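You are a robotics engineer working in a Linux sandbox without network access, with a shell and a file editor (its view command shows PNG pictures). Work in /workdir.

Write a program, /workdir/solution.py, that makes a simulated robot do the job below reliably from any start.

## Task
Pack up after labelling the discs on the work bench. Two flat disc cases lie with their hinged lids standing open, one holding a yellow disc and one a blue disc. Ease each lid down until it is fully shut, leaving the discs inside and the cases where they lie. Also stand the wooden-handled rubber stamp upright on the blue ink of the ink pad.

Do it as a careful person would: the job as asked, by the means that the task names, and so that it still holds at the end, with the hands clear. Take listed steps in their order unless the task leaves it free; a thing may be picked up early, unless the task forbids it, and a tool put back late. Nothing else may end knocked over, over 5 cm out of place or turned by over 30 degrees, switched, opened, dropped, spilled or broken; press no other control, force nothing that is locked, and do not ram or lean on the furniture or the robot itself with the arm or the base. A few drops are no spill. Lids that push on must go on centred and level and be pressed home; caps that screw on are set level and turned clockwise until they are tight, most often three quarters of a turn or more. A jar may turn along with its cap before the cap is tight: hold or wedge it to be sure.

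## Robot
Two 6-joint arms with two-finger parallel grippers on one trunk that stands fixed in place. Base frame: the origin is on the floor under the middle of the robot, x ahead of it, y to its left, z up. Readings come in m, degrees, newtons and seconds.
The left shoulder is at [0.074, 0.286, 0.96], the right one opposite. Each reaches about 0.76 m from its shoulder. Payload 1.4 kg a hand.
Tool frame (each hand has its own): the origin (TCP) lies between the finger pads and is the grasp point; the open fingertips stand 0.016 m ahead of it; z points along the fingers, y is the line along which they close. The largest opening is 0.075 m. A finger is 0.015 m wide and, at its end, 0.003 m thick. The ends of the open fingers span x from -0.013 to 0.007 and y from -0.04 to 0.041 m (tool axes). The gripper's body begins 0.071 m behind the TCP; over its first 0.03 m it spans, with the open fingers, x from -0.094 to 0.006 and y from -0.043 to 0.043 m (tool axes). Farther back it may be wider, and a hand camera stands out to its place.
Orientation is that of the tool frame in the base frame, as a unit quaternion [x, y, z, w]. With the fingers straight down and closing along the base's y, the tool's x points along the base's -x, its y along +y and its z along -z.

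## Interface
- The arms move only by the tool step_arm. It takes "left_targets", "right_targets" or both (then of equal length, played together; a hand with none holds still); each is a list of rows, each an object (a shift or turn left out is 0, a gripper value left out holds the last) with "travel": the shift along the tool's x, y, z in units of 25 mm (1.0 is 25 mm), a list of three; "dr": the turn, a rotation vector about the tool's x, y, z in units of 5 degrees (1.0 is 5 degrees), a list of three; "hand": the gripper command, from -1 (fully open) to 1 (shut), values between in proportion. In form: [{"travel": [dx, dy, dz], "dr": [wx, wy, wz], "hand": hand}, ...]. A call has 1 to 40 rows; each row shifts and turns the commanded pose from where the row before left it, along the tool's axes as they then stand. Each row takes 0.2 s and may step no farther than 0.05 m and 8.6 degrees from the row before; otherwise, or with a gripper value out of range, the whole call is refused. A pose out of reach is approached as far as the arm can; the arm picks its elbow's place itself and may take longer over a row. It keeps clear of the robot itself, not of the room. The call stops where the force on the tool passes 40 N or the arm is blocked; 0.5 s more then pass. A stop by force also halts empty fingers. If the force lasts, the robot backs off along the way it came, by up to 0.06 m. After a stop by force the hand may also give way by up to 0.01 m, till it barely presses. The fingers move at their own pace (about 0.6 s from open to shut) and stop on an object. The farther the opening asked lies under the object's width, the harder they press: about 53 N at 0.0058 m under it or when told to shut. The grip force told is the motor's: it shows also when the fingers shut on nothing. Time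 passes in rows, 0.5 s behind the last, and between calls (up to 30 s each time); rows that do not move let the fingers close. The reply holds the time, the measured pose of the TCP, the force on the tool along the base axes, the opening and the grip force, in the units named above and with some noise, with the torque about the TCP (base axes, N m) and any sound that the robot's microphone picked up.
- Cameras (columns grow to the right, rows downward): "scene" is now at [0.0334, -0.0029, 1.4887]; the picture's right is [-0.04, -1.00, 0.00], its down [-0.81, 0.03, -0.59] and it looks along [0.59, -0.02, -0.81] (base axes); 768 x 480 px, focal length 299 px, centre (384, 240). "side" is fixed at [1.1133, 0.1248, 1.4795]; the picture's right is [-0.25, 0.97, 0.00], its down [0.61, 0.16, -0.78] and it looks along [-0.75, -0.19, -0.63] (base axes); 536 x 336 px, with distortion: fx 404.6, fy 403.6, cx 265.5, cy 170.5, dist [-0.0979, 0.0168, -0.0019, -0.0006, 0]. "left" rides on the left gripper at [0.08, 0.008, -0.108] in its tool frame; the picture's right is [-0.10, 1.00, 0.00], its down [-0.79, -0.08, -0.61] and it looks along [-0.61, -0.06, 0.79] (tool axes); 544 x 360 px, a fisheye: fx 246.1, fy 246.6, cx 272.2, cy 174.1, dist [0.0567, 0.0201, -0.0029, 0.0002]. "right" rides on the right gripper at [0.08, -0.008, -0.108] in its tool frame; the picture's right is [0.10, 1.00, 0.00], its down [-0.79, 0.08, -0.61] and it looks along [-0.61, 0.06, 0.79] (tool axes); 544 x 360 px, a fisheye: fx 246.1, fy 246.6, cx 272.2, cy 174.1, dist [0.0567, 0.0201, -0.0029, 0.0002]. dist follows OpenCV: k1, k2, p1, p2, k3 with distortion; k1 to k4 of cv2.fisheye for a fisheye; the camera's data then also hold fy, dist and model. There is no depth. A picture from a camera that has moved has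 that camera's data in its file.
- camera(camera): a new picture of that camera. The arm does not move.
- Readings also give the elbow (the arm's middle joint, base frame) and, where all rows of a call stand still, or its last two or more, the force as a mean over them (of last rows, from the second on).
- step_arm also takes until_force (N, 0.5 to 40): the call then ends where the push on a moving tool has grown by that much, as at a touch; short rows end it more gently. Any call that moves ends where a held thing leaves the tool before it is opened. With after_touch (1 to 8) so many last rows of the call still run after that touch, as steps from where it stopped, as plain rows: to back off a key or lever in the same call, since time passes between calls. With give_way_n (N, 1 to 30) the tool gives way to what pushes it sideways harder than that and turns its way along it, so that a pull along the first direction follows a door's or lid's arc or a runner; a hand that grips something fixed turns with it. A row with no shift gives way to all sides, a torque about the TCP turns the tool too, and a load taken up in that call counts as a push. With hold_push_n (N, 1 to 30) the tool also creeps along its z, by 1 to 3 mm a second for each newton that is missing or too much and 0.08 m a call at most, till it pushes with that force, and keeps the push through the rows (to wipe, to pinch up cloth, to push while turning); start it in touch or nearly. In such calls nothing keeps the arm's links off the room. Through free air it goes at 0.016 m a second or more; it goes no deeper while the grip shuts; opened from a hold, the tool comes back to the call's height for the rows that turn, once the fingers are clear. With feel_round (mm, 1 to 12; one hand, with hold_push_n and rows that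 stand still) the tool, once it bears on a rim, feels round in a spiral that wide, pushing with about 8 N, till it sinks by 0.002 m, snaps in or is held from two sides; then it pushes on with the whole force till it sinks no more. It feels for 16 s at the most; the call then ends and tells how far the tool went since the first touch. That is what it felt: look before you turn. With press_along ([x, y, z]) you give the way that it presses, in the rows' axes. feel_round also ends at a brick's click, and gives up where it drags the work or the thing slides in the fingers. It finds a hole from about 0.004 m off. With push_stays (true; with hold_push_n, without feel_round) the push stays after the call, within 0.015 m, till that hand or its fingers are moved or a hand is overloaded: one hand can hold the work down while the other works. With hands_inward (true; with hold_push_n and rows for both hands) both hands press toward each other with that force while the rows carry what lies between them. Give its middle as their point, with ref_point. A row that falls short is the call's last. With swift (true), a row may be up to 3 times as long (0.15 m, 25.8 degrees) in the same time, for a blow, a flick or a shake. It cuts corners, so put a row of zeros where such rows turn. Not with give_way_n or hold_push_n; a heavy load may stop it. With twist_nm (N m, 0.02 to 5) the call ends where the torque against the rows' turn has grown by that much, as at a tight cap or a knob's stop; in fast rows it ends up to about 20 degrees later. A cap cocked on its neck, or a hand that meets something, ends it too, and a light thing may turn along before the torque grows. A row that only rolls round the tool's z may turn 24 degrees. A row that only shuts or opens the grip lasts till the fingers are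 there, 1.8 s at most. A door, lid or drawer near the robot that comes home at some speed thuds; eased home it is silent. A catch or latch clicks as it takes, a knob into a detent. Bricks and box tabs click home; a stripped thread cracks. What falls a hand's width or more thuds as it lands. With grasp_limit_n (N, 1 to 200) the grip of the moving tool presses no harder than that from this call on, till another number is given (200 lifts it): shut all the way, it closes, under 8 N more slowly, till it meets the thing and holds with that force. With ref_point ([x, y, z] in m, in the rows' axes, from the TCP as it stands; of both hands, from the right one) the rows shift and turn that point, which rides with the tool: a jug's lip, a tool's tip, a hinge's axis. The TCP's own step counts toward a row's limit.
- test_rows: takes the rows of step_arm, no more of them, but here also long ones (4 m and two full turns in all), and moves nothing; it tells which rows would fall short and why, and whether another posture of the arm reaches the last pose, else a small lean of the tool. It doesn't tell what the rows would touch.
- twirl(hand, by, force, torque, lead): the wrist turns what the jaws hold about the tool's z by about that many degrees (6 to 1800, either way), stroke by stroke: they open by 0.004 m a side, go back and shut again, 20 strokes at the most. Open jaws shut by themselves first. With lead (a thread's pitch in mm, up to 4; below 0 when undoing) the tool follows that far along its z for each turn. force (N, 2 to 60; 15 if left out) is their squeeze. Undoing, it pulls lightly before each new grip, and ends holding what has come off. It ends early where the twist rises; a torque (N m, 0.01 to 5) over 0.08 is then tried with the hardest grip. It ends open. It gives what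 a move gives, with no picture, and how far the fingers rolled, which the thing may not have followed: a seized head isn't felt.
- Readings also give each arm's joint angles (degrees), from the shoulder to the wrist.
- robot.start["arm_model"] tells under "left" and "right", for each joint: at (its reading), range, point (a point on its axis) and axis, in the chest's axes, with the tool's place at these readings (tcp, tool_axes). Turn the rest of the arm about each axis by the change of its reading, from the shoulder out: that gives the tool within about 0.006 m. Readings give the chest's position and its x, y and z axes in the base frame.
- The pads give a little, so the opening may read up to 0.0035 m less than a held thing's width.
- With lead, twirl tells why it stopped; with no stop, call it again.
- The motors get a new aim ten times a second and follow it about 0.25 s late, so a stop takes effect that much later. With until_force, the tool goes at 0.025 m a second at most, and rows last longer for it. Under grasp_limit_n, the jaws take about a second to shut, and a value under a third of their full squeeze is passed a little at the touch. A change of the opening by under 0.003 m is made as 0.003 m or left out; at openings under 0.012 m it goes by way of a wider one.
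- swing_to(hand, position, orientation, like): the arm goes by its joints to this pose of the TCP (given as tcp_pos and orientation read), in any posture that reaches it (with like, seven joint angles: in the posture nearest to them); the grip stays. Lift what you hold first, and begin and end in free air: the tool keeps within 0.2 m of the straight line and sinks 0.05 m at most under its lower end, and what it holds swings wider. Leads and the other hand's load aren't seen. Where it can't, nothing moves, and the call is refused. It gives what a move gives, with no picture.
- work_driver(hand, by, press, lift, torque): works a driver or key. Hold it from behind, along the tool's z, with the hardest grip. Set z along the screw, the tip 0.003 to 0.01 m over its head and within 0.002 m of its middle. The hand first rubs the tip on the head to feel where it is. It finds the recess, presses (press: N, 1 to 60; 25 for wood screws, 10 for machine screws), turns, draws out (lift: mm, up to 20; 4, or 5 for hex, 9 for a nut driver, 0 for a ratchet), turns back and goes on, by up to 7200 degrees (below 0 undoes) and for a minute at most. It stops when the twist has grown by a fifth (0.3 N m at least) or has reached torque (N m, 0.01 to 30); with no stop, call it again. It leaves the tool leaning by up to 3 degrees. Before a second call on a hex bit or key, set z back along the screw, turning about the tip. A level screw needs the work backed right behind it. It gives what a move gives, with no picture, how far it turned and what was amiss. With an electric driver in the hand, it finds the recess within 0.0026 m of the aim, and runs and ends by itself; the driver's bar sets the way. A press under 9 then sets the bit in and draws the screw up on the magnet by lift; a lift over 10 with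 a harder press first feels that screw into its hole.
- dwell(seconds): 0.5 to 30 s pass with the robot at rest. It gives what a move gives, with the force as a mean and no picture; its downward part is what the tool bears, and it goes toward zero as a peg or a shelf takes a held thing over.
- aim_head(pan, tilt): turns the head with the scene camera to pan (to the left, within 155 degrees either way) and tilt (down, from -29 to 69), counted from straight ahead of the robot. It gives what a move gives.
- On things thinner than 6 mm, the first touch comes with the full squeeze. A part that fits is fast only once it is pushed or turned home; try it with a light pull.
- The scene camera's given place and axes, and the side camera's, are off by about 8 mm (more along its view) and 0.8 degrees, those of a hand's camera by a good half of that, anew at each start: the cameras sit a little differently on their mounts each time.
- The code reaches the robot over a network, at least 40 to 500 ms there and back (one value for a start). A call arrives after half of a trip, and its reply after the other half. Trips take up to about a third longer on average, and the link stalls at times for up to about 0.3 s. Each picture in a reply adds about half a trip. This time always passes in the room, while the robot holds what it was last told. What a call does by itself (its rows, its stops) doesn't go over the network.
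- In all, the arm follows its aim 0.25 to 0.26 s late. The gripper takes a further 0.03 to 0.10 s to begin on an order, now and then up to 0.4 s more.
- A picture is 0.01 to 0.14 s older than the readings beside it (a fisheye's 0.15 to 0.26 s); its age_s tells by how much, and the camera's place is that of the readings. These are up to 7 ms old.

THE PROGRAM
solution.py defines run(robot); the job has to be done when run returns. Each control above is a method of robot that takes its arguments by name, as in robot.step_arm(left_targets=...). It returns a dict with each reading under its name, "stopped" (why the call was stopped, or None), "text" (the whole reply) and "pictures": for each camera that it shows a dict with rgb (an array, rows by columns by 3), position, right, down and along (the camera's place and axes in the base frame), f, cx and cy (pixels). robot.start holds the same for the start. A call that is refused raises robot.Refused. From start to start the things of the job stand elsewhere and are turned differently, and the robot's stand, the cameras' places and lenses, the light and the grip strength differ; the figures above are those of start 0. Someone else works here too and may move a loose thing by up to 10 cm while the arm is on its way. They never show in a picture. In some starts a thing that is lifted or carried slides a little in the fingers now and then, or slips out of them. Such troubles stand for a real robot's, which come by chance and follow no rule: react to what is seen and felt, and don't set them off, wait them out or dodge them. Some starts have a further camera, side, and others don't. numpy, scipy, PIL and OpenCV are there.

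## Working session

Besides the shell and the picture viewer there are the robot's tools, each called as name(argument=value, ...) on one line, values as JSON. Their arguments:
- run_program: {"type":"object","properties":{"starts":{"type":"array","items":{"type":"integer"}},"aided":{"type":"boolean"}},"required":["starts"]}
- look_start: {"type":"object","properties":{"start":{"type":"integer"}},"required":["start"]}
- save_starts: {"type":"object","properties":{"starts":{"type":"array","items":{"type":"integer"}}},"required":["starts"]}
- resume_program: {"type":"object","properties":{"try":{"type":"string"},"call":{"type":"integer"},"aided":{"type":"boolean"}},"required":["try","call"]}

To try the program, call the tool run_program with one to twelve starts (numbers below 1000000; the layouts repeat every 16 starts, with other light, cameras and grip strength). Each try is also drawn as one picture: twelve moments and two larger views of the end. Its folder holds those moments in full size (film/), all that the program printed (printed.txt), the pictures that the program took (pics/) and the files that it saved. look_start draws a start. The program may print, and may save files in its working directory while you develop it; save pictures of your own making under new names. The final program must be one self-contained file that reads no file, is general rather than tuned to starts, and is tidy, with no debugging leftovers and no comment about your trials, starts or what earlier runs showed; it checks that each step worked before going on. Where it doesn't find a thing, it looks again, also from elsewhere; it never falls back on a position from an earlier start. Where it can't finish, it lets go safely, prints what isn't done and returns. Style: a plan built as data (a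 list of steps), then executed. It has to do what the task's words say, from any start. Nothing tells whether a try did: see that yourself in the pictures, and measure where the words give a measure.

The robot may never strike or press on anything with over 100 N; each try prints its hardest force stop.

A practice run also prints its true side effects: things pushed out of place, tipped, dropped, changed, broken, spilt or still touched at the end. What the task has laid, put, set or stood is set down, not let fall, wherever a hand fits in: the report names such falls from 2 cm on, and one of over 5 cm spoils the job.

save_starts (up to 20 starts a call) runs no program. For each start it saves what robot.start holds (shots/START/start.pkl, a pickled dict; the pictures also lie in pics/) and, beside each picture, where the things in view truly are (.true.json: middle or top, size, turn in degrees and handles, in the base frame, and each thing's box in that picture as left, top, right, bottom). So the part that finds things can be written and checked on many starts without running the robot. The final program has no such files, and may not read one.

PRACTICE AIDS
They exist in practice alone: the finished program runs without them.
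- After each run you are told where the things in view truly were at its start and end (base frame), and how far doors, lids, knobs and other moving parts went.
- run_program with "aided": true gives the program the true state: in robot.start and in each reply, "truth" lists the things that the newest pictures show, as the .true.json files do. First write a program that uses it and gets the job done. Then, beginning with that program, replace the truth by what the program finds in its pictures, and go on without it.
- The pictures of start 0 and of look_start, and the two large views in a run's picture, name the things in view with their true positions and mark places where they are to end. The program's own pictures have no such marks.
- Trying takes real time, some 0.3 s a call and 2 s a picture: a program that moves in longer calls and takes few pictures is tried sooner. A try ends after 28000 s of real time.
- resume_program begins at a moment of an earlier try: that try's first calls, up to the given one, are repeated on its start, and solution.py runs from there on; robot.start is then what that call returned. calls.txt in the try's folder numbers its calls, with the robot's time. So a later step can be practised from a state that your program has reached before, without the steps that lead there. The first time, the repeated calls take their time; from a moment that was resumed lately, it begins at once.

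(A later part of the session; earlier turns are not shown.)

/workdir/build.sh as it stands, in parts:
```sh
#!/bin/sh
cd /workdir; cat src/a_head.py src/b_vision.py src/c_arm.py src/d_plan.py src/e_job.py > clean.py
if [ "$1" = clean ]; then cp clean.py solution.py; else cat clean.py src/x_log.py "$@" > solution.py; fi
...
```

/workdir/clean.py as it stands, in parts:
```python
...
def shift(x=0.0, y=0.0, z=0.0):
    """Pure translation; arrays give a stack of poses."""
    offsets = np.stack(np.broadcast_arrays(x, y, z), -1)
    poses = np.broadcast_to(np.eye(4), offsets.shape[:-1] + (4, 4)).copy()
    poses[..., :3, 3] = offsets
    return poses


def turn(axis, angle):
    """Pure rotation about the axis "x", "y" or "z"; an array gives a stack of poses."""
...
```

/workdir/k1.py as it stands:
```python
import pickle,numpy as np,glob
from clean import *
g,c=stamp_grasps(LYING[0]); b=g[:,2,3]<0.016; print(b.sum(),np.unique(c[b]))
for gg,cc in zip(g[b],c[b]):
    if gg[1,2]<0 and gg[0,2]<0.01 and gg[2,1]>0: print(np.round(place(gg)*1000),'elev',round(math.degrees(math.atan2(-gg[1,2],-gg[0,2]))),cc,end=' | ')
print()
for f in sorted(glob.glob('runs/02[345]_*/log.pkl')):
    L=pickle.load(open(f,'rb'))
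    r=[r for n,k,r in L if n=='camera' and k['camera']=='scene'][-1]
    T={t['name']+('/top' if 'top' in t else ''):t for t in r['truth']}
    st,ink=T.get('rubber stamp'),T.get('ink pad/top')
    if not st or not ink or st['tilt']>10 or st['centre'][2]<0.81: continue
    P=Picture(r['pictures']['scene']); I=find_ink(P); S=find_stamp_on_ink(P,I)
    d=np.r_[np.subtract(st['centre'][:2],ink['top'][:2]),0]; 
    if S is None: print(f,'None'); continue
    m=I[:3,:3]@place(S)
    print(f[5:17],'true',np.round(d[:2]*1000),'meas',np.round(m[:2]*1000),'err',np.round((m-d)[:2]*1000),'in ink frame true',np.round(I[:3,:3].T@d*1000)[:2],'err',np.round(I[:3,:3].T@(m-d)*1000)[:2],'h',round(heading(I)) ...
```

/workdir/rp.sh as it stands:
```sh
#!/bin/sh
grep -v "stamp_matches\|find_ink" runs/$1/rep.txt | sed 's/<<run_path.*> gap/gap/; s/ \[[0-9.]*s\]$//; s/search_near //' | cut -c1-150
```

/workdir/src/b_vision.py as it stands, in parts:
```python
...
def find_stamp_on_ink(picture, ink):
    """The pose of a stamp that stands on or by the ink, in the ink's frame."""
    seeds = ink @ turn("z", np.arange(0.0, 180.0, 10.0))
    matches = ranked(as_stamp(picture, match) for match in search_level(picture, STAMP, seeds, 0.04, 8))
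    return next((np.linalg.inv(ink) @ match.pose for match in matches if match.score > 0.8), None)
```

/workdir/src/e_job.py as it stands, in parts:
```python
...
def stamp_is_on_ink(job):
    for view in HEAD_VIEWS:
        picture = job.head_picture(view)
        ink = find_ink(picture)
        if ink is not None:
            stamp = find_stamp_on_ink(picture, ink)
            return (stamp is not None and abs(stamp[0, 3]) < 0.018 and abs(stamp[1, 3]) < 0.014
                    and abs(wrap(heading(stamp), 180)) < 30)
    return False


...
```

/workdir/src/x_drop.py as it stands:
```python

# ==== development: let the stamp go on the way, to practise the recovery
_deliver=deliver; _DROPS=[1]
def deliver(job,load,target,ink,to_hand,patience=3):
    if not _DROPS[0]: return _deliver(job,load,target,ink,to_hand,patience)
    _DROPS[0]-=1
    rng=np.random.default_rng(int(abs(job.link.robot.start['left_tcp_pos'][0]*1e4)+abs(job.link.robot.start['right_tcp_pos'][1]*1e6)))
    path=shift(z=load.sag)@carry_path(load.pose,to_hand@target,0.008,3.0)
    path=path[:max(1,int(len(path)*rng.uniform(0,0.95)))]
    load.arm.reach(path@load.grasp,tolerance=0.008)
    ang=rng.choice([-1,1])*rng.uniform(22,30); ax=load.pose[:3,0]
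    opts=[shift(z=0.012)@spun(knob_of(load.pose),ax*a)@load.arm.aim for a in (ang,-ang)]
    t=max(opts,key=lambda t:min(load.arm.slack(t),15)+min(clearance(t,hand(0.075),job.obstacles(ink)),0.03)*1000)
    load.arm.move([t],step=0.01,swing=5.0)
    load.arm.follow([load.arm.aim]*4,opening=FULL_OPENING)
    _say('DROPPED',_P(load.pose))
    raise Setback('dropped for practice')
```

```bash
cd /workdir && python3 - <<'EOF'
p='src/b_vision.py'; s=open(p).read()
s=s.replace('''    """The pose of a stamp that stands on or by the ink, in the ink's frame."""
    seeds = ink @ turn("z", np.arange(0.0, 180.0, 10.0))
''','''    """The pose of a stamp that stands on or by the ink, in the ink's frame.

    From afar the ink's outline shows a little lower than the sole that stands on it.
    """
    seeds = ink @ shift(z=0.003) @ turn("z", np.arange(0.0, 180.0, 10.0))
''')
open(p,'w').write(s)
p='src/e_job.py'; s=open(p).read()
s=s.replace("abs(stamp[1, 3]) < 0.014","abs(stamp[1, 3]) < 0.013")
open(p,'w').write(s)
EOF
./build.sh src/x_drop.py; python3 k1.py | tail -22 | cut -c1-120; ./rp.sh 025_start214 | sed -n '/DROPPED/,$p' | head -60
```

```text
1395 solution.py
023_start200 true [7. 5.] meas [8. 6.] err [1. 1.] in ink frame true [ 4. -8.] err [ 1. -1.] h 99 x 0.522
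023_start201 true [-3. -1.] meas [-2. -1.] err [1. 0.] in ink frame true [ 2. -3.] err [-0.  1.] h -107 x 0.683
023_start202 true [3. 1.] meas [3. 1.] err [ 0. -0.] in ink frame true [ 3. -1.] err [-0. -0.] h 39 x 0.546
023_start204 true [ 5. -2.] meas [ 5. -3.] err [-0. -1.] in ink frame true [-3.  4.] err [1. 1.] h -149 x 0.685
023_start205 true [11.  2.] meas [12.  1.] err [ 1. -1.] in ink frame true [ 1. 11.] err [1. 1.] h -75 x 0.651
023_start206 true [6. 2.] meas [7. 3.] err [1. 1.] in ink frame true [ 2. -6.] err [ 1. -1.] h 92 x 0.573
023_start207 true [2. 3.] meas [3. 2.] err [ 1. -1.] in ink frame true [4. 0.] err [-0. -1.] h 51 x 0.629
023_start208 true [ 2. -3.] meas [ 2. -2.] err [-0.  1.] in ink frame true [-2.  3.] err [ 0. -1.] h 176 x 0.645
023_start209 true [ 9. 22.] meas [ 8. 25.] err [-1.  3.] in ink frame true [ -4. -23.] err [ 2. -3.] h 168 x 0.615
023_start210 true [ 3. -2.] meas [ 2. -2.] err [-1.  0.] in ink frame true [-4.  0.] err [1. 0.] h 154 x 0.718
023_start211 true [ 3. -1.] meas [ 5. -1.] err [2. 0.] in ink frame true [-1. -3.] err [ 0. -2.] h 92 x 0.575
024_start203 true [ 1. -1.] meas [ 5. -0.] err [4. 1.] in ink frame true [-1. -0.] err [-2. -3.] h 131 x 0.671
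024_start205 true [8. 4.] meas [8. 3.] err [ 0. -1.] in ink frame true [-2.  9.] err [ 1. -0.] h -76 x 0.632
024_start208 true [-3.  5.] meas [-3.  4.] err [-0. -1.] in ink frame true [ 3. -5.] err [0. 1.] h 175 x 0.645
024_start209 true [5. 1.] meas [4. 1.] err [-1. -0.] in ink frame true [-5. -1.] err [1. 0.] h 175 x 0.614
024_start217 true [-1.  4.] meas [1. 3.] err [ 2. -1.] in ink frame true [-4. -2.] err [0. 2.] h -104 x 0.685
024_start220 true [2. 3.] meas [1. 3.] err [-1. -0.] in ink frame true [-3. -2.] err [ 1. -0.] h -149 x 0.687
025_start212 true [6. 2.] meas [7. 2.] err [ 1. -0.] in ink frame true [-3.  6.] err [0. 1.] h -98 x 0.691
025_start214 true [-1.  2.] meas [-2.  2.] err [-1. -0.] in ink frame true [ 0. -2.] err [1. 0.] h -160 x 0.729
025_start215 true [-19.   3.] meas [-15.   1.] err [ 4. -2.] in ink frame true [ 3. 19.] err [-2. -4.] h 89 x 0.652
025_start218 true [1. 4.] meas [1. 4.] err [-0. -0.] in ink frame true [3. 2.] err [-0. -0.] h 41 x 0.542
025_start221 true [8. 1.] meas [9. 1.] err [1. 0.] in ink frame true [1. 8.] err [0. 1.] h -73 x 0.64
  112 #52 DROPPED (492 -69 821 h163 l27)
  119 #55 find_stamp_on_ink None 
  119 #56 find_stamp (492 -47 775 h164 l90) 
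  119 #56 plan_stamp_move left cost 19.8 tilt 60 -> (510 -50 760 h30 l0) 
  145 #60 0.58 (496 -59 780 h163 l97) plain d [  3.8 -11.7   0.3] TRUE [0.514, 0.004, 0.776] tilt 89
  145 #60 plan_stamp_move left cost 22.8 tilt 57 -> (510 -50 760 h30 l0) 
  154 #64 0.56 (497 -58 779 h164 l96) plain d [0.5 0.2 3.9] TRUE [0.514, 0.004, 0.776] tilt 89
  158 #68 0.54 (497 -59 777 h165 l95) plain d [-0.8 -0.8  1. ] TRUE [0.514, 0.004, 0.776] tilt 89
  162 #70 take_stamp SETBACK the hand has met something on its way to the stamp
  171 #73 find_stamp_on_ink None 
  171 #74 find_stamp (492 -47 775 h164 l90) 
  171 #74 plan_stamp_move left cost 27.7 tilt 60 -> (510 -50 760 h30 l0) 
  199 #78 0.57 (495 -59 779 h163 l96) plain d [  3.5 -11.8   0.6] TRUE [0.514, 0.004, 0.776] tilt 89
  199 #78 plan_stamp_move left cost 30.8 tilt 57 -> (510 -50 760 h30 l0) 
  210 #84 0.56 (496 -58 779 h164 l95) plain d [ 0.9 -0.2  3.3] TRUE [0.514, 0.004, 0.776] tilt 89
  214 #88 0.54 (497 -59 778 h164 l96) plain d [-0.6 -0.6  0.4] TRUE [0.514, 0.004, 0.776] tilt 89
  217 #90 take_stamp SETBACK the hand has met something on its way to the stamp
  226 #93 find_stamp_on_ink None 
  226 #94 find_stamp (492 -47 775 h164 l90) 
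  226 #94 plan_stamp_move right cost 31.3 BLOCK tilt -180 -> (490 -68 775 h-120 l90) 
  251 #98 0.59 (503 -44 779 h164 l84) plain d [10.7  2.9  7.3] TRUE [0.514, 0.004, 0.776] tilt 89
  251 #98 plan_stamp_move right cost 31.3 BLOCK tilt -180 -> (490 -68 775 h-120 l90) 
  261 #102 0.58 (501 -44 779 h164 l85) plain d [-0.5  1.   3.8] TRUE [0.514, 0.004, 0.776] tilt 89
  268 #108 0.53 (499 -46 781 h164 l85) plain d [-1.3 -0.7  4.4] TRUE [0.514, 0.004, 0.776] tilt 89
  271 #112 0.53 (501 -47 780 h164 l85) plain d [ 2.5 -0.7  2.7] TRUE [0.515, 0.004, 0.776] tilt 89
  275 #113 take_stamp (500 -48 780 h164 l90) droop [0. 0. 0.] gap 0.0166 kit [-2.3 47.6 28.7]
  278 #117 0.65 (505 -44 817 h164 l91) plain d [7.2 6.  4.1] TRUE [0.516, 0.006, 0.807] tilt 94
  278 #117 look  gap 0.0164 kit [-8.9 55.3 29.4] pose (505 -44 817 h164 l91)
  287 #121 0.67 (485 -106 824 h-123 l90) plain d [ 0.2 -5.3  1.3] TRUE [0.433, -0.078, 0.818] tilt 90
  287 #121 look  gap 0.0164 kit [-6.5 52.5 25.4] pose (485 -106 824 h-123 l90)
  292 #125 0.63 (501 -69 820 h-121 l90) plain d [-0.3 -1.3  0.5] TRUE [0.45, -0.044, 0.812] tilt 90
  292 #125 look  gap 0.0164 kit [-5.9 52.2 24.1] pose (501 -69 820 h-121 l90)
  312 #141 touch_down True [29.4 67.4] lag [ 2.8 -0.1 11.7]
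  323 #145 find_stamp_on_ink None 
  323 #146 find_stamp (498 -54 775 h-117 l90) 
  323 #146 plan_stamp_move right cost 17.2 tilt 57 -> (460 -50 760 h180 l0) 
  352 #151 0.61 (502 -57 777 h-120 l88) plain d [ 5.2 -0.9  3.1] TRUE [0.452, -0.034, 0.776] tilt 89
  352 #151 plan_stamp_move right cost 16.6 tilt 57 -> (510 -50 760 h60 l0) 
  360 #155 0.61 (502 -57 778 h-120 l93) plain d [ 0.5  0.1 -2.5] TRUE [0.452, -0.034, 0.776] tilt 89
  364 #159 0.62 (501 -59 776 h-121 l86) plain d [-1.  -1.5  3.2] TRUE [0.452, -0.034, 0.776] tilt 89
  366 #162 0.62 (499 -61 777 h-121 l85) plain d [-1.6 -0.7 -1. ] TRUE [0.452, -0.034, 0.776] tilt 89
  371 #163 take_stamp (500 -61 782 h-121 l90) droop [0. 0. 0.] gap 0.0301 kit [-0.7  0.9  2.9]
  374 #167 0.60 (500 -61 818 h-122 l86) plain d [0.3 0.9 0.2] TRUE [0.453, -0.033, 0.816] tilt 89
  374 #167 look  gap 0.0301 kit [-0.8 -0.1  2.6] pose (500 -61 818 h-122 l86)
  389 #171 0.58 (476 -31 812 h59 l2) plain d [0.4 0.4 0.4] TRUE [0.481, -0.038, 0.867] tilt 8
  389 #171 look  gap 0.0301 kit [-1.2  0.5  2.5] pose (476 -31 812 h59 l2)
  393 #174 0.59 (513 -58 806 h60 l2) plain d [-1.   0.5  0.3] TRUE [0.515, -0.063, 0.86] tilt 7
  393 #174 look  gap 0.0301 kit [-0.7  0.4  1.4] pose (513 -58 806 h60 l2)
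  415 #192 touch_down True [26.6 64.6] lag [ 1.2  0.5 12.7]
  425 #196 find_stamp_on_ink None 
  425 #197 find_stamp (509 -58 760 h62 l0) 
  425 #197 plan_stamp_move right cost 2.9 tilt 63 -> (718 -56 774 h20 l0) 
  444 #201 0.60 (514 -56 769 h61 l5) plain d [ 3.5 -4.   9. ] TRUE [0.515, -0.066, 0.821] tilt 0
  444 #201 plan_stamp_move right cost 2.9 tilt 63 -> (718 -56 774 h20 l0) 
  450 #207 0.60 (514 -65 763 h61 l1) plain d [ 1.7 -1.1 -0.3] TRUE [0.515, -0.066, 0.821] tilt 0
  456 #213 0.59 (511 -63 765 h61 l1) plain d [-1.2  5.2  3.8] TRUE [0.515, -0.066, 0.821] tilt 0
  462 #219 0.64 (510 -62 769 h61 l2) plain d [-0.4  2.   3. ] TRUE [0.515, -0.066, 0.821] tilt 0
  468 #225 0.67 (511 -61 769 h61 l0) plain d [0.4 0.1 0.7] TRUE [0.515, -0.066, 0.821] tilt 0
  470 #228 0.63 (511 -61 769 h60 l1) plain d [-0.2 -0.8  0.2] TRUE [0.515, -0.066, 0.821] tilt 0
  474 #229 take_stamp (511 -61 769 h60 l0) droop [-4.5  2.1  0. ] gap 0.0292 kit [-0.7  0.3 -3.8]
```

run_program(starts=[203,214,222,223,224,225,226,227], aided=true)

```text
start 203: the program ran to its end; ended at 211 s after 104 calls; force stops 0; side effects: none; picture: runs/026_start203/film.png
truly, at the start (base frame, m): mix disc case lid middle [0.5, -0.247, 0.833], turned to 100.0 degrees (shut 0.0, open 170.0); backup disc case lid middle [0.5, 0.103, 0.833], turned to 100.0 degrees (shut 0.0, open 170.0); rubber stamp middle [0.284, -0.008, 0.799], turned -99.0 degrees; ink pad top [0.66, -0.081, 0.774], turned -48.0 degrees; backup disc case middle [0.5, 0.172, 0.764], turned -180.0 degrees; backup disc middle [0.5, 0.18, 0.765], turned -180.0 degrees; mix disc middle [0.5, -0.17, 0.765], turned -180.0 degrees; mix disc case middle [0.5, -0.178, 0.764], turned -180.0 degrees
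truly, at the end (base frame, m): mix disc case lid middle [0.5, -0.172, 0.77], turned to -0.0 degrees (shut 0.0, open 170.0); backup disc case lid middle [0.5, 0.178, 0.77], turned to -0.0 degrees (shut 0.0, open 170.0); rubber stamp middle [0.668, -0.086, 0.813], turned 135.0 degrees; ink pad top [0.665, -0.082, 0.774], turned -47.0 degrees; track sheet middle [0.58, 0.44, 0.76], turned -86.0 degrees; mix disc case middle [0.5, -0.178, 0.764], turned -180.0 degrees
truly, parts that move: mix disc case lid turns from 0 (shut) to 170 (open) degrees: 100 at the start, -0 to 100 on the way, -0 at the end; backup disc case lid turns from 0 (shut) to 170 (open) degrees: 100 at the start, -0 to 100 on the way, -0 at the end; desk fan vanes turns from 0 (shut) to 180 (open) degrees: -0 at the start, -0 to -0 on the way, -0 at the end; desk fan speed dial turns from 0 (shut) to 120 (open) degrees: 0 at the start, 0 to 0 on the way, 0 at the end; kitchen scale tare button slides from 0 (shut) to 2 (open) mm: -0 at the start, -0 to -0 on the way, -0 at the end; spray bottle trigger turns from 0 (shut) to 20 (open) degrees: -0 at the start, -0 to -0 on the way, -0 at the end
Setback: dropped for practice
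Both cases are shut and the stamp stands on the ink.

start 214: the program ran to its end; ended at 407 s after 188 calls; force stops 0; side effects: none; picture: runs/026_start214/film.png
truly, at the start (base frame, m): mix disc case lid middle [0.55, -0.297, 0.833], turned to 100.0 degrees (shut 0.0, open 170.0); backup disc case lid middle [0.55, 0.053, 0.833], turned to 100.0 degrees (shut 0.0, open 170.0); rubber stamp middle [0.394, -0.119, 0.799], turned 149.0 degrees; ink pad top [0.729, -0.066, 0.774], turned 19.0 degrees; backup disc case middle [0.55, 0.122, 0.764], turned -180.0 degrees; backup disc middle [0.55, 0.13, 0.765], turned -180.0 degrees
truly, at the end (base frame, m): mix disc case lid middle [0.55, -0.221, 0.77], turned to -0.0 degrees (shut 0.0, open 170.0); backup disc case lid middle [0.55, 0.128, 0.77], turned to -0.0 degrees (shut 0.0, open 170.0); rubber stamp middle [0.73, -0.069, 0.813], turned -161.0 degrees; ink pad top [0.73, -0.066, 0.774], turned 19.0 degrees
truly, parts that move: mix disc case lid turns from 0 (shut) to 170 (open) degrees: 100 at the start, -0 to 100 on the way, -0 at the end; backup disc case lid turns from 0 (shut) to 170 (open) degrees: 100 at the start, -0 to 100 on the way, -0 at the end; desk fan speed dial turns from 0 (shut) to 120 (open) degrees: 0 at the start, 0 to 0 on the way, 0 at the end; desk fan vanes turns from 0 (shut) to 180 (open) degrees: -0 at the start, -0 to -0 on the way, -0 at the end; kitchen scale tare button slides from 0 (shut) to 2 (open) mm: -0 at the start, -0 to -0 on the way, -0 at the end; spray bottle trigger turns from 0 (shut) to 20 (open) degrees: -0 at the start, -0 to -0 on the way, -0 at the end
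Setback: dropped for practice
Both cases are shut and the stamp stands on the ink.

start 222: the program ran to its end; ended at 541 s after 218 calls; force stops 0; side effects: none; picture: runs/026_start222/film.png
truly, at the start (base frame, m): mix disc case lid middle [0.5, -0.297, 0.833], turned to 100.0 degrees (shut 0.0, open 170.0); backup disc case lid middle [0.5, 0.053, 0.833], turned to 100.0 degrees (shut 0.0, open 170.0); rubber stamp middle [0.433, -0.017, 0.799], turned -70.0 degrees; ink pad top [0.571, -0.071, 0.774], turned -87.0 degrees; backup disc case middle [0.5, 0.122, 0.764], turned -180.0 degrees; backup disc middle [0.5, 0.13, 0.765], turned -180.0 degrees; mix disc case middle [0.5, -0.228, 0.764], turned -180.0 degrees; mix disc middle [0.5, -0.22, 0.765], turned -180.0 degrees; ink pad middle [0.607, -0.069, 0.768], turned -87.0 degrees
truly, at the end (base frame, m): mix disc case lid middle [0.5, -0.222, 0.77], turned to -0.0 degrees (shut 0.0, open 170.0); backup disc case lid middle [0.5, 0.128, 0.77], turned to -0.0 degrees (shut 0.0, open 170.0); rubber stamp middle [0.582, -0.065, 0.813], turned 92.0 degrees; ink pad top [0.572, -0.07, 0.774], turned -87.0 degrees; mix disc case middle [0.5, -0.228, 0.764], turned -180.0 degrees; mix disc middle [0.5, -0.22, 0.765], turned -180.0 degrees; track sheet middle [0.58, 0.39, 0.76], turned -86.0 degrees
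truly, parts that move: mix disc case lid turns from 0 (shut) to 170 (open) degrees: 100 at the start, -0 to 100 on the way, -0 at the end; backup disc case lid turns from 0 (shut) to 170 (open) degrees: 100 at the start, -0 to 100 on the way, -0 at the end; desk fan vanes turns from 0 (shut) to 180 (open) degrees: -0 at the start, -0 to -0 on the way, -0 at the end; desk fan speed dial turns from 0 (shut) to 120 (open) degrees: 0 at the start, 0 to 0 on the way, 0 at the end; kitchen scale tare button slides from 0 (shut) to 2 (open) mm: -0 at the start, -0 to -0 on the way, -0 at the end; spray bottle trigger turns from 0 (shut) to 20 (open) degrees: -0 at the start, -0 to -0 on the way, -0 at the end
Setback: dropped for practice
Setback: the hand has met something on its way to the stamp
Setback: the hand has met something on its way to the stamp
Setback: the hand has met something on its way to the stamp
Both cases are shut and the stamp stands on the ink.

start 223: the program ran to its end; ended at 423 s after 189 calls; force stops 0; side effects: none; picture: runs/026_start223/film.png
truly, at the start (base frame, m): mix disc case lid middle [0.5, -0.297, 0.833], turned to 100.0 degrees (shut 0.0, open 170.0); backup disc case lid middle [0.5, 0.053, 0.833], turned to 100.0 degrees (shut 0.0, open 170.0); rubber stamp middle [0.347, -0.053, 0.799], turned 147.0 degrees; ink pad top [0.627, -0.028, 0.774], turned -129.0 degrees; backup disc case middle [0.5, 0.122, 0.764], turned -180.0 degrees; backup disc middle [0.5, 0.13, 0.765], turned -180.0 degrees; mix disc case middle [0.5, -0.228, 0.764], turned -180.0 degrees; mix disc middle [0.5, -0.22, 0.765], turned -180.0 degrees
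truly, at the end (base frame, m): mix disc case lid middle [0.5, -0.222, 0.77], turned to -0.0 degrees (shut 0.0, open 170.0); backup disc case lid middle [0.5, 0.129, 0.77], turned to -0.0 degrees (shut 0.0, open 170.0); rubber stamp middle [0.624, -0.026, 0.813], turned -134.0 degrees; ink pad top [0.629, -0.027, 0.774], turned -129.0 degrees; track sheet middle [0.58, 0.39, 0.76], turned -86.0 degrees; mix disc case middle [0.5, -0.228, 0.764], turned 180.0 degrees; mix disc middle [0.5, -0.22, 0.765], turned 180.0 degrees
truly, parts that move: mix disc case lid turns from 0 (shut) to 170 (open) degrees: 100 at the start, -0 to 100 on the way, -0 at the end; backup disc case lid turns from 0 (shut) to 170 (open) degrees: 100 at the start, -0 to 100 on the way, -0 at the end; desk fan vanes turns from 0 (shut) to 180 (open) degrees: -0 at the start, -0 to -0 on the way, -0 at the end; desk fan speed dial turns from 0 (shut) to 120 (open) degrees: 0 at the start, 0 to 0 on the way, 0 at the end; kitchen scale tare button slides from 0 (shut) to 2 (open) mm: -0 at the start, -0 to -0 on the way, -0 at the end; spray bottle trigger turns from 0 (shut) to 20 (open) degrees: -0 at the start, -0 to -0 on the way, -0 at the end
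Setback: dropped for practice
Setback: the hand has met something on its way to the stamp
Both cases are shut and the stamp stands on the ink.

start 224: the program ran to its end; ended at 295 s after 143 calls; force stops 0; side effects: none; picture: runs/026_start224/film.png
truly, at the start (base frame, m): mix disc case lid middle [0.5, -0.297, 0.833], turned to 100.0 degrees (shut 0.0, open 170.0); backup disc case lid middle [0.5, 0.053, 0.833], turned to 100.0 degrees (shut 0.0, open 170.0); rubber stamp middle [0.33, -0.05, 0.799], turned 13.0 degrees; ink pad top [0.643, -0.19, 0.774], turned -6.0 degrees; backup disc case middle [0.5, 0.122, 0.764], turned -180.0 degrees; backup disc middle [0.5, 0.13, 0.765], turned -180.0 degrees; mix disc middle [0.5, -0.22, 0.765], turned -180.0 degrees; mix disc case middle [0.5, -0.228, 0.764], turned -180.0 degrees
truly, at the end (base frame, m): mix disc case lid middle [0.5, -0.222, 0.77], turned to -0.0 degrees (shut 0.0, open 170.0); backup disc case lid middle [0.5, 0.129, 0.77], turned to -0.0 degrees (shut 0.0, open 170.0); rubber stamp middle [0.646, -0.191, 0.813], turned -5.0 degrees; ink pad top [0.647, -0.19, 0.774], turned -5.0 degrees; track sheet middle [0.58, 0.39, 0.76], turned -86.0 degrees; mix disc case middle [0.5, -0.228, 0.764], turned -180.0 degrees; mix disc middle [0.5, -0.22, 0.765], turned -180.0 degrees
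truly, parts that move: mix disc case lid turns from 0 (shut) to 170 (open) degrees: 100 at the start, -0 to 100 on the way, -0 at the end; backup disc case lid turns from 0 (shut) to 170 (open) degrees: 100 at the start, -0 to 100 on the way, -0 at the end; desk fan vanes turns from 0 (shut) to 180 (open) degrees: -0 at the start, -0 to -0 on the way, -0 at the end; desk fan speed dial turns from 0 (shut) to 120 (open) degrees: 0 at the start, 0 to 0 on the way, 0 at the end; kitchen scale tare button slides from 0 (shut) to 2 (open) mm: -0 at the start, -0 to -0 on the way, -0 at the end; left charger contact spring slides from 0 (shut) to 4 (open) mm: -0 at the start, -0 to -0 on the way, -0 at the end; spray bottle trigger turns from 0 (shut) to 20 (open) degrees: -0 at the start, -0 to -0 on the way, -0 at the end
Setback: dropped for practice
Both cases are shut and the stamp stands on the ink.

start 225: the program ran to its end; ended at 201 s after 97 calls; force stops 0; side effects: none; picture: runs/026_start225/film.png
truly, at the start (base frame, m): mix disc case lid middle [0.5, -0.297, 0.833], turned to 100.0 degrees (shut 0.0, open 170.0); backup disc case lid middle [0.5, 0.053, 0.833], turned to 100.0 degrees (shut 0.0, open 170.0); rubber stamp middle [0.501, -0.081, 0.799], turned -176.0 degrees; ink pad top [0.61, -0.1, 0.774], turned -6.0 degrees; backup disc middle [0.5, 0.13, 0.765], turned -180.0 degrees; backup disc case middle [0.5, 0.122, 0.764], turned -180.0 degrees; mix disc case middle [0.5, -0.228, 0.764], turned -180.0 degrees; mix disc middle [0.5, -0.22, 0.765], turned -180.0 degrees; ink pad middle [0.614, -0.064, 0.768], turned -6.0 degrees; track sheet middle [0.58, 0.39, 0.76], turned -86.0 degrees
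truly, at the end (base frame, m): mix disc case lid middle [0.5, -0.222, 0.77], turned to -0.0 degrees (shut 0.0, open 170.0); backup disc case lid middle [0.5, 0.129, 0.77], turned to -0.0 degrees (shut 0.0, open 170.0); rubber stamp middle [0.609, -0.102, 0.813], turned 176.0 degrees; ink pad top [0.613, -0.1, 0.774], turned -5.0 degrees; mix disc case middle [0.5, -0.228, 0.764], turned -180.0 degrees; mix disc middle [0.5, -0.22, 0.765], turned -180.0 degrees; track sheet middle [0.58, 0.39, 0.76], turned -86.0 degrees
truly, parts that move: mix disc case lid turns from 0 (shut) to 170 (open) degrees: 100 at the start, -0 to 100 on the way, -0 at the end; backup disc case lid turns from 0 (shut) to 170 (open) degrees: 100 at the start, -0 to 100 on the way, -0 at the end; desk fan vanes turns from 0 (shut) to 180 (open) degrees: -0 at the start, -0 to -0 on the way, -0 at the end; desk fan speed dial turns from 0 (shut) to 120 (open) degrees: 0 at the start, 0 to 0 on the way, 0 at the end; spray bottle trigger turns from 0 (shut) to 20 (open) degrees: -0 at the start, -0 to -0 on the way, -0 at the end; kitchen scale tare button slides from 0 (shut) to 2 (open) mm: -0 at the start, -0 to -0 on the way, -0 at the end
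Setback: dropped for practice
Both cases are shut and the stamp stands on the ink.

start 226: the program ran to its end; ended at 216 s after 97 calls; force stops 0; side effects: none; picture: runs/026_start226/film.png
truly, at the start (base frame, m): mix disc case lid middle [0.55, -0.297, 0.833], turned to 100.0 degrees (shut 0.0, open 170.0); backup disc case lid middle [0.55, 0.053, 0.833], turned to 100.0 degrees (shut 0.0, open 170.0); rubber stamp middle [0.342, -0.016, 0.799], turned -82.0 degrees; ink pad top [0.716, -0.055, 0.774], turned -25.0 degrees; backup disc case middle [0.55, 0.122, 0.764], turned -180.0 degrees; backup disc middle [0.55, 0.13, 0.765], turned -180.0 degrees
truly, at the end (base frame, m): mix disc case lid middle [0.55, -0.221, 0.77], turned to -0.0 degrees (shut 0.0, open 170.0); backup disc case lid middle [0.55, 0.13, 0.77], turned to -0.0 degrees (shut 0.0, open 170.0); rubber stamp middle [0.722, -0.051, 0.813], turned -18.0 degrees; ink pad top [0.716, -0.055, 0.774], turned -25.0 degrees
truly, parts that move: mix disc case lid turns from 0 (shut) to 170 (open) degrees: 100 at the start, -0 to 100 on the way, -0 at the end; backup disc case lid turns from 0 (shut) to 170 (open) degrees: 100 at the start, -0 to 100 on the way, -0 at the end; desk fan vanes turns from 0 (shut) to 180 (open) degrees: -0 at the start, -0 to -0 on the way, -0 at the end; desk fan speed dial turns from 0 (shut) to 120 (open) degrees: 0 at the start, 0 to 0 on the way, 0 at the end; kitchen scale tare button slides from 0 (shut) to 2 (open) mm: -0 at the start, -0 to -0 on the way, -0 at the end; spray bottle trigger turns from 0 (shut) to 20 (open) degrees: -0 at the start, -0 to -0 on the way, -0 at the end
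Setback: dropped for practice
Both cases are shut and the stamp stands on the ink.

start 227: the program ran to its end; ended at 1162 s after 249 calls; force stops 0; side effects: stamp tipped; stamp on the floor; stamp was dropped, not set down; picture: runs/026_start227/film.png
truly, at the start (base frame, m): mix disc case lid middle [0.5, -0.247, 0.833], turned to 100.0 degrees (shut 0.0, open 170.0); backup disc case lid middle [0.5, 0.103, 0.833], turned to 100.0 degrees (shut 0.0, open 170.0); rubber stamp middle [0.323, 0.107, 0.799], turned -92.0 degrees; ink pad top [0.573, -0.011, 0.774], turned -89.0 degrees; backup disc case middle [0.5, 0.172, 0.764], turned -180.0 degrees; backup disc middle [0.5, 0.18, 0.765], turned -180.0 degrees; ink pad middle [0.609, -0.01, 0.768], turned -89.0 degrees; mix disc case middle [0.5, -0.178, 0.764], turned -180.0 degrees; mix disc middle [0.5, -0.17, 0.765], turned -180.0 degrees
truly, at the end (base frame, m): mix disc case lid middle [0.5, -0.172, 0.77], turned to -0.0 degrees (shut 0.0, open 170.0); backup disc case lid middle [0.5, 0.178, 0.77], turned to -0.0 degrees (shut 0.0, open 170.0); ink pad top [0.573, -0.011, 0.774], turned -89.0 degrees; track sheet middle [0.58, 0.44, 0.76], turned -86.0 degrees
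truly, parts that move: mix disc case lid turns from 0 (shut) to 170 (open) degrees: 100 at the start, -0 to 100 on the way, -0 at the end; backup disc case lid turns from 0 (shut) to 170 (open) degrees: 100 at the start, -0 to 100 on the way, -0 at the end; desk fan vanes turns from 0 (shut) to 180 (open) degrees: -0 at the start, -0 to -0 on the way, -0 at the end; desk fan speed dial turns from 0 (shut) to 120 (open) degrees: 0 at the start, 0 to 0 on the way, 0 at the end; kitchen scale tare button slides from 0 (shut) to 2 (open) mm: -0 at the start, -0 to -0 on the way, -0 at the end; left charger contact spring slides from 0 (shut) to 4 (open) mm: -0 at the start, -0 to -0 on the way, -0 at the end; right charger contact spring slides from 0 (shut) to 4 (open) mm: -0 at the start, -0 to -0 on the way, -0 at the end
Setback: dropped for practice
Setback: the stamp is not to be seen
Setback: the stamp is not to be seen
Setback: the stamp is not to be seen
Setback: the stamp is not to be seen
Setback: the fingers missed the stamp
Setback: the stamp is not to be seen
Setback: the stamp is not to be seen
Setback: the stamp is not where it was
Setback: the stamp is not to be seen
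Setback: the stamp is not to be seen
Setback: the stamp is not to be seen
Not done: stand the stamp on the ink
```

```bash
cd /workdir && grep -v "find_ink\|find_stamp_on_ink" runs/026_start227/rep.txt | sed -n '/DROPPED/,$p' | cut -c1-140 | head -70; ./rp.sh 026_start222 | sed -n '/DROPPED/,$p' | head -34
```

```text
  118 #55 DROPPED (304 96 828 h86 l24)
  125 #59   stamp_matches 0.63 (252 100 775 h90 l90) next 0.58
  125 #59 find_stamp None  [13.1s]
  125 #60   stamp_matches 0.92 (502 106 775 h-0 l90) next 0.68
  125 #60 find_stamp None  [10.9s]
  155 #62   stamp_matches 0.89 (504 109 775 h-0 l90) next 0.66
  155 #62 find_stamp None  [8.8s]
  166 #64   stamp_matches 0.79 (513 104 775 h-2 l90) next 0.71
  166 #64 find_stamp None  [7.9s]
  166 #65   stamp_matches 0.77 (521 -239 775 h1 l90) next 0.45
  166 #65 find_stamp None  [7.1s]
  192 #68   stamp_matches 0.58 (485 69 760 h-2 l0) next 0.54
  192 #68 find_stamp None  [10.2s]
  211 #71   stamp_matches 0.66 (498 -87 760 h1 l0) next 0.49
  211 #71 find_stamp None  [10.5s]
  223 #74   stamp_matches 0.74 (514 118 794 h172 l107) next 0.62
  223 #74 find_stamp None  [9.5s]
  223 #75   stamp_matches 0.79 (484 107 775 h-0 l90) next 0.59
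  223 #75 find_stamp None  [8.5s]
  246 #77   stamp_matches 0.87 (485 109 775 h-0 l90) next 0.73
  246 #77 find_stamp None  [7.3s]
  256 #79   stamp_matches 0.74 (464 104 775 h-1 l90) next 0.65
  256 #79 find_stamp None  [8.1s]
  256 #80   stamp_matches 0.80 (522 -239 775 h0 l90) next 0.47
  256 #80 find_stamp None  [6.7s]
  281 #83   stamp_matches 0.59 (249 -19 760 h89 l0) next 0.55
  281 #83 find_stamp None  [8.7s]
  299 #86   stamp_matches 0.63 (538 -86 760 h2 l0) next 0.55
  299 #86 find_stamp None  [9.0s]
  310 #89   stamp_matches 0.54 (531 4 775 h-88 l90) next 0.52
  310 #89 find_stamp None  [8.6s]
  310 #90   stamp_matches 0.85 (514 106 775 h-2 l90) next 0.65
  310 #90 find_stamp None  [7.4s]
  331 #92   stamp_matches 0.90 (485 109 775 h-1 l90) next 0.68
  331 #92 find_stamp None  [7.4s]
  341 #94   stamp_matches 0.75 (474 104 775 h-1 l90) next 0.68
  341 #94 find_stamp None  [7.6s]
  341 #95   stamp_matches 0.81 (523 -239 775 h-0 l90) next 0.50
  341 #95 find_stamp None  [7.3s]
  366 #98   stamp_matches 0.62 (486 69 760 h179 l0) next 0.48
  366 #98 find_stamp None  [9.6s]
  385 #101   stamp_matches 0.66 (498 -87 760 h1 l0) next 0.46
  385 #101 find_stamp None  [9.0s]
  396 #104   stamp_matches 0.61 (567 -88 760 h-1 l0) next 0.60
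  396 #104 find_stamp None  [9.2s]
  396 #105   stamp_matches 0.87 (485 106 775 h-2 l90) next 0.66
  396 #105 find_stamp None  [7.6s]
  418 #107   stamp_matches 0.80 (477 110 775 h-0 l90) next 0.69
  418 #107 find_stamp None  [8.0s]
  428 #109   stamp_matches 0.80 (484 103 775 h-2 l90) next 0.66
  428 #109 find_stamp None  [7.4s]
  428 #110   stamp_matches 0.84 (523 -239 775 h-1 l90) next 0.50
  428 #110 find_stamp None  [7.6s]
  454 #113   stamp_matches 0.64 (667 -7 775 h88 l90) next 0.60
  454 #113 find_stamp None  [9.2s]
  473 #116   stamp_matches 0.70 (537 -86 760 h2 l0) next 0.59
  473 #116 find_stamp None  [9.2s]
  484 #119   stamp_matches 0.62 (567 -82 760 h-0 l0) next 0.56
  484 #119 find_stamp None  [9.3s]
  484 #120   stamp_matches 0.92 (503 106 775 h-1 l90) next 0.73
  484 #120 find_stamp None  [8.0s]
  506 #122   stamp_matches 0.86 (504 109 775 h-1 l90) next 0.74
  506 #122 find_stamp None  [8.0s]
  517 #124   stamp_matches 0.71 (495 103 775 h0 l90) next 0.66
  517 #124 find_stamp None  [7.3s]
  517 #125   stamp_matches 0.96 (524 -239 775 h-1 l90) next 0.46
  517 #125 find_stamp (524 -239 775 h-1 l90)  [7.7s]
  517 #125 plan_stamp_move right cost 9.9 tilt 66 -> (570 -18 774 h90 l0)  [0.0s]
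  541 #129 search_near 0.47 (515 -242 790 h1 l90) plain d [-6.8 -3.3 15.3] TRUE [-0.12, 0.361, 0.016] tilt 89 [0.4s]
  541 #129 plan_stamp_move right cost 10.6 tilt 66 -> (570 -18 774 h90 l0)  [0.0s]
  100 #51 DROPPED (477 -9 819 h104 l27)
  108 #54 find_stamp_on_ink None 
  108 #55 find_stamp (473 -22 775 h-80 l90) 
  108 #55 plan_stamp_move right cost 27.2 BLOCK tilt -180 -> (440 -68 775 h-120 l90) 
  148 #59 0.47 (469 -21 801 h-83 l86) plain d [-3.9  3.1 28.2] TRUE [0.406, -0.026, 0.776] tilt 89
  148 #59 plan_stamp_move right cost 22.0 tilt -69 -> (460 -50 760 h60 l0) 
  169 #62 0.62 (465 -4 778 h-84 l85) plain d [ -5.6  16.1 -18.7] TRUE [0.406, -0.026, 0.776] tilt 89
  173 #67 0.64 (463 -5 777 h-84 l86) plain d [-2.4 -1.5 -3.9] TRUE [0.406, -0.026, 0.776] tilt 89
  178 #73 0.63 (467 -9 777 h-84 l88) plain d [ 3.3 -3.7 -3.8] TRUE [0.406, -0.026, 0.776] tilt 89
  183 #79 0.63 (466 -12 778 h-84 l89) plain d [-0.8 -2.1 -0.5] TRUE [0.406, -0.026, 0.776] tilt 89
  187 #82 take_stamp SETBACK the hand has met something on its way to the stamp
  194 #85 find_stamp_on_ink None 
  194 #86 find_stamp (473 -22 775 h-80 l90) 
  194 #86 plan_stamp_move right cost 27.2 BLOCK tilt -180 -> (440 -68 775 h-120 l90) 
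  230 #90 0.50 (466 -7 781 h-83 l89) plain d [-6.5 16.7  6.9] TRUE [0.406, -0.026, 0.776] tilt 89
  230 #90 plan_stamp_move right cost 27.2 BLOCK tilt -180 -> (440 -68 775 h-120 l90) 
  249 #95 0.51 (469 -8 780 h-84 l89) plain d [ 2.1  0.2 -1.8] TRUE [0.406, -0.026, 0.776] tilt 89
  253 #100 0.51 (465 -8 780 h-83 l90) plain d [-3.7 -0.3  0.9] TRUE [0.406, -0.026, 0.776] tilt 89
  258 #106 0.45 (465 -12 780 h-84 l90) plain d [-0.5 -2.3  1.8] TRUE [0.406, -0.026, 0.776] tilt 89
  263 #112 0.41 (466 -12 779 h-84 l89) plain d [0.5 0.8 0.2] TRUE [0.406, -0.026, 0.776] tilt 89
  266 #116 0.41 (466 -12 779 h-84 l89) plain d [-0.2  1.1  2.4] TRUE [0.406, -0.026, 0.776] tilt 89
  268 #117 take_stamp (467 -13 778 h-84 l90) droop [0. 0. 0.] gap 0.0163 kit [-18.6  52.5  26.1]
  272 #121 0.53 (467 -15 820 h-86 l90) plain d [ 0.2 -0.2  1.8] TRUE [0.407, -0.027, 0.816] tilt 88
  272 #121 look  gap 0.0163 kit [-19.   52.3  24.3] pose (467 -15 820 h-86 l90)
  275 #124 0.55 (429 -69 819 h-117 l88) plain d [ 0.4 -1.5  0.7] TRUE [0.374, -0.047, 0.813] tilt 89
  275 #124 look  gap 0.0163 kit [-18.2  51.3  23.2] pose (429 -69 819 h-117 l88)
  279 #128 0.53 (436 -56 819 h-120 l90) plain d [-0.3 -0.6  0.5] TRUE [0.384, -0.032, 0.811] tilt 91
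  279 #128 look  gap 0.0163 kit [-17.7  51.2  22.6] pose (436 -56 819 h-120 l90)
  294 #142 touch_down True [30.9 68.9] lag [0.6 1.8 9.3]
  302 #146 find_stamp_on_ink None 
  302 #147 find_stamp (446 -63 775 h-115 l90) 
  302 #147 plan_stamp_move right cost 8.7 tilt 57 -> (578 -77 774 h93 l0) 
  325 #152 0.64 (429 -53 771 h-121 l91) plain d [-15.   12.6  -4.6] TRUE [0.383, -0.031, 0.776] tilt 89
  325 #152 plan_stamp_move right cost 8.1 tilt 57 -> (578 -77 774 h93 l0) 
```

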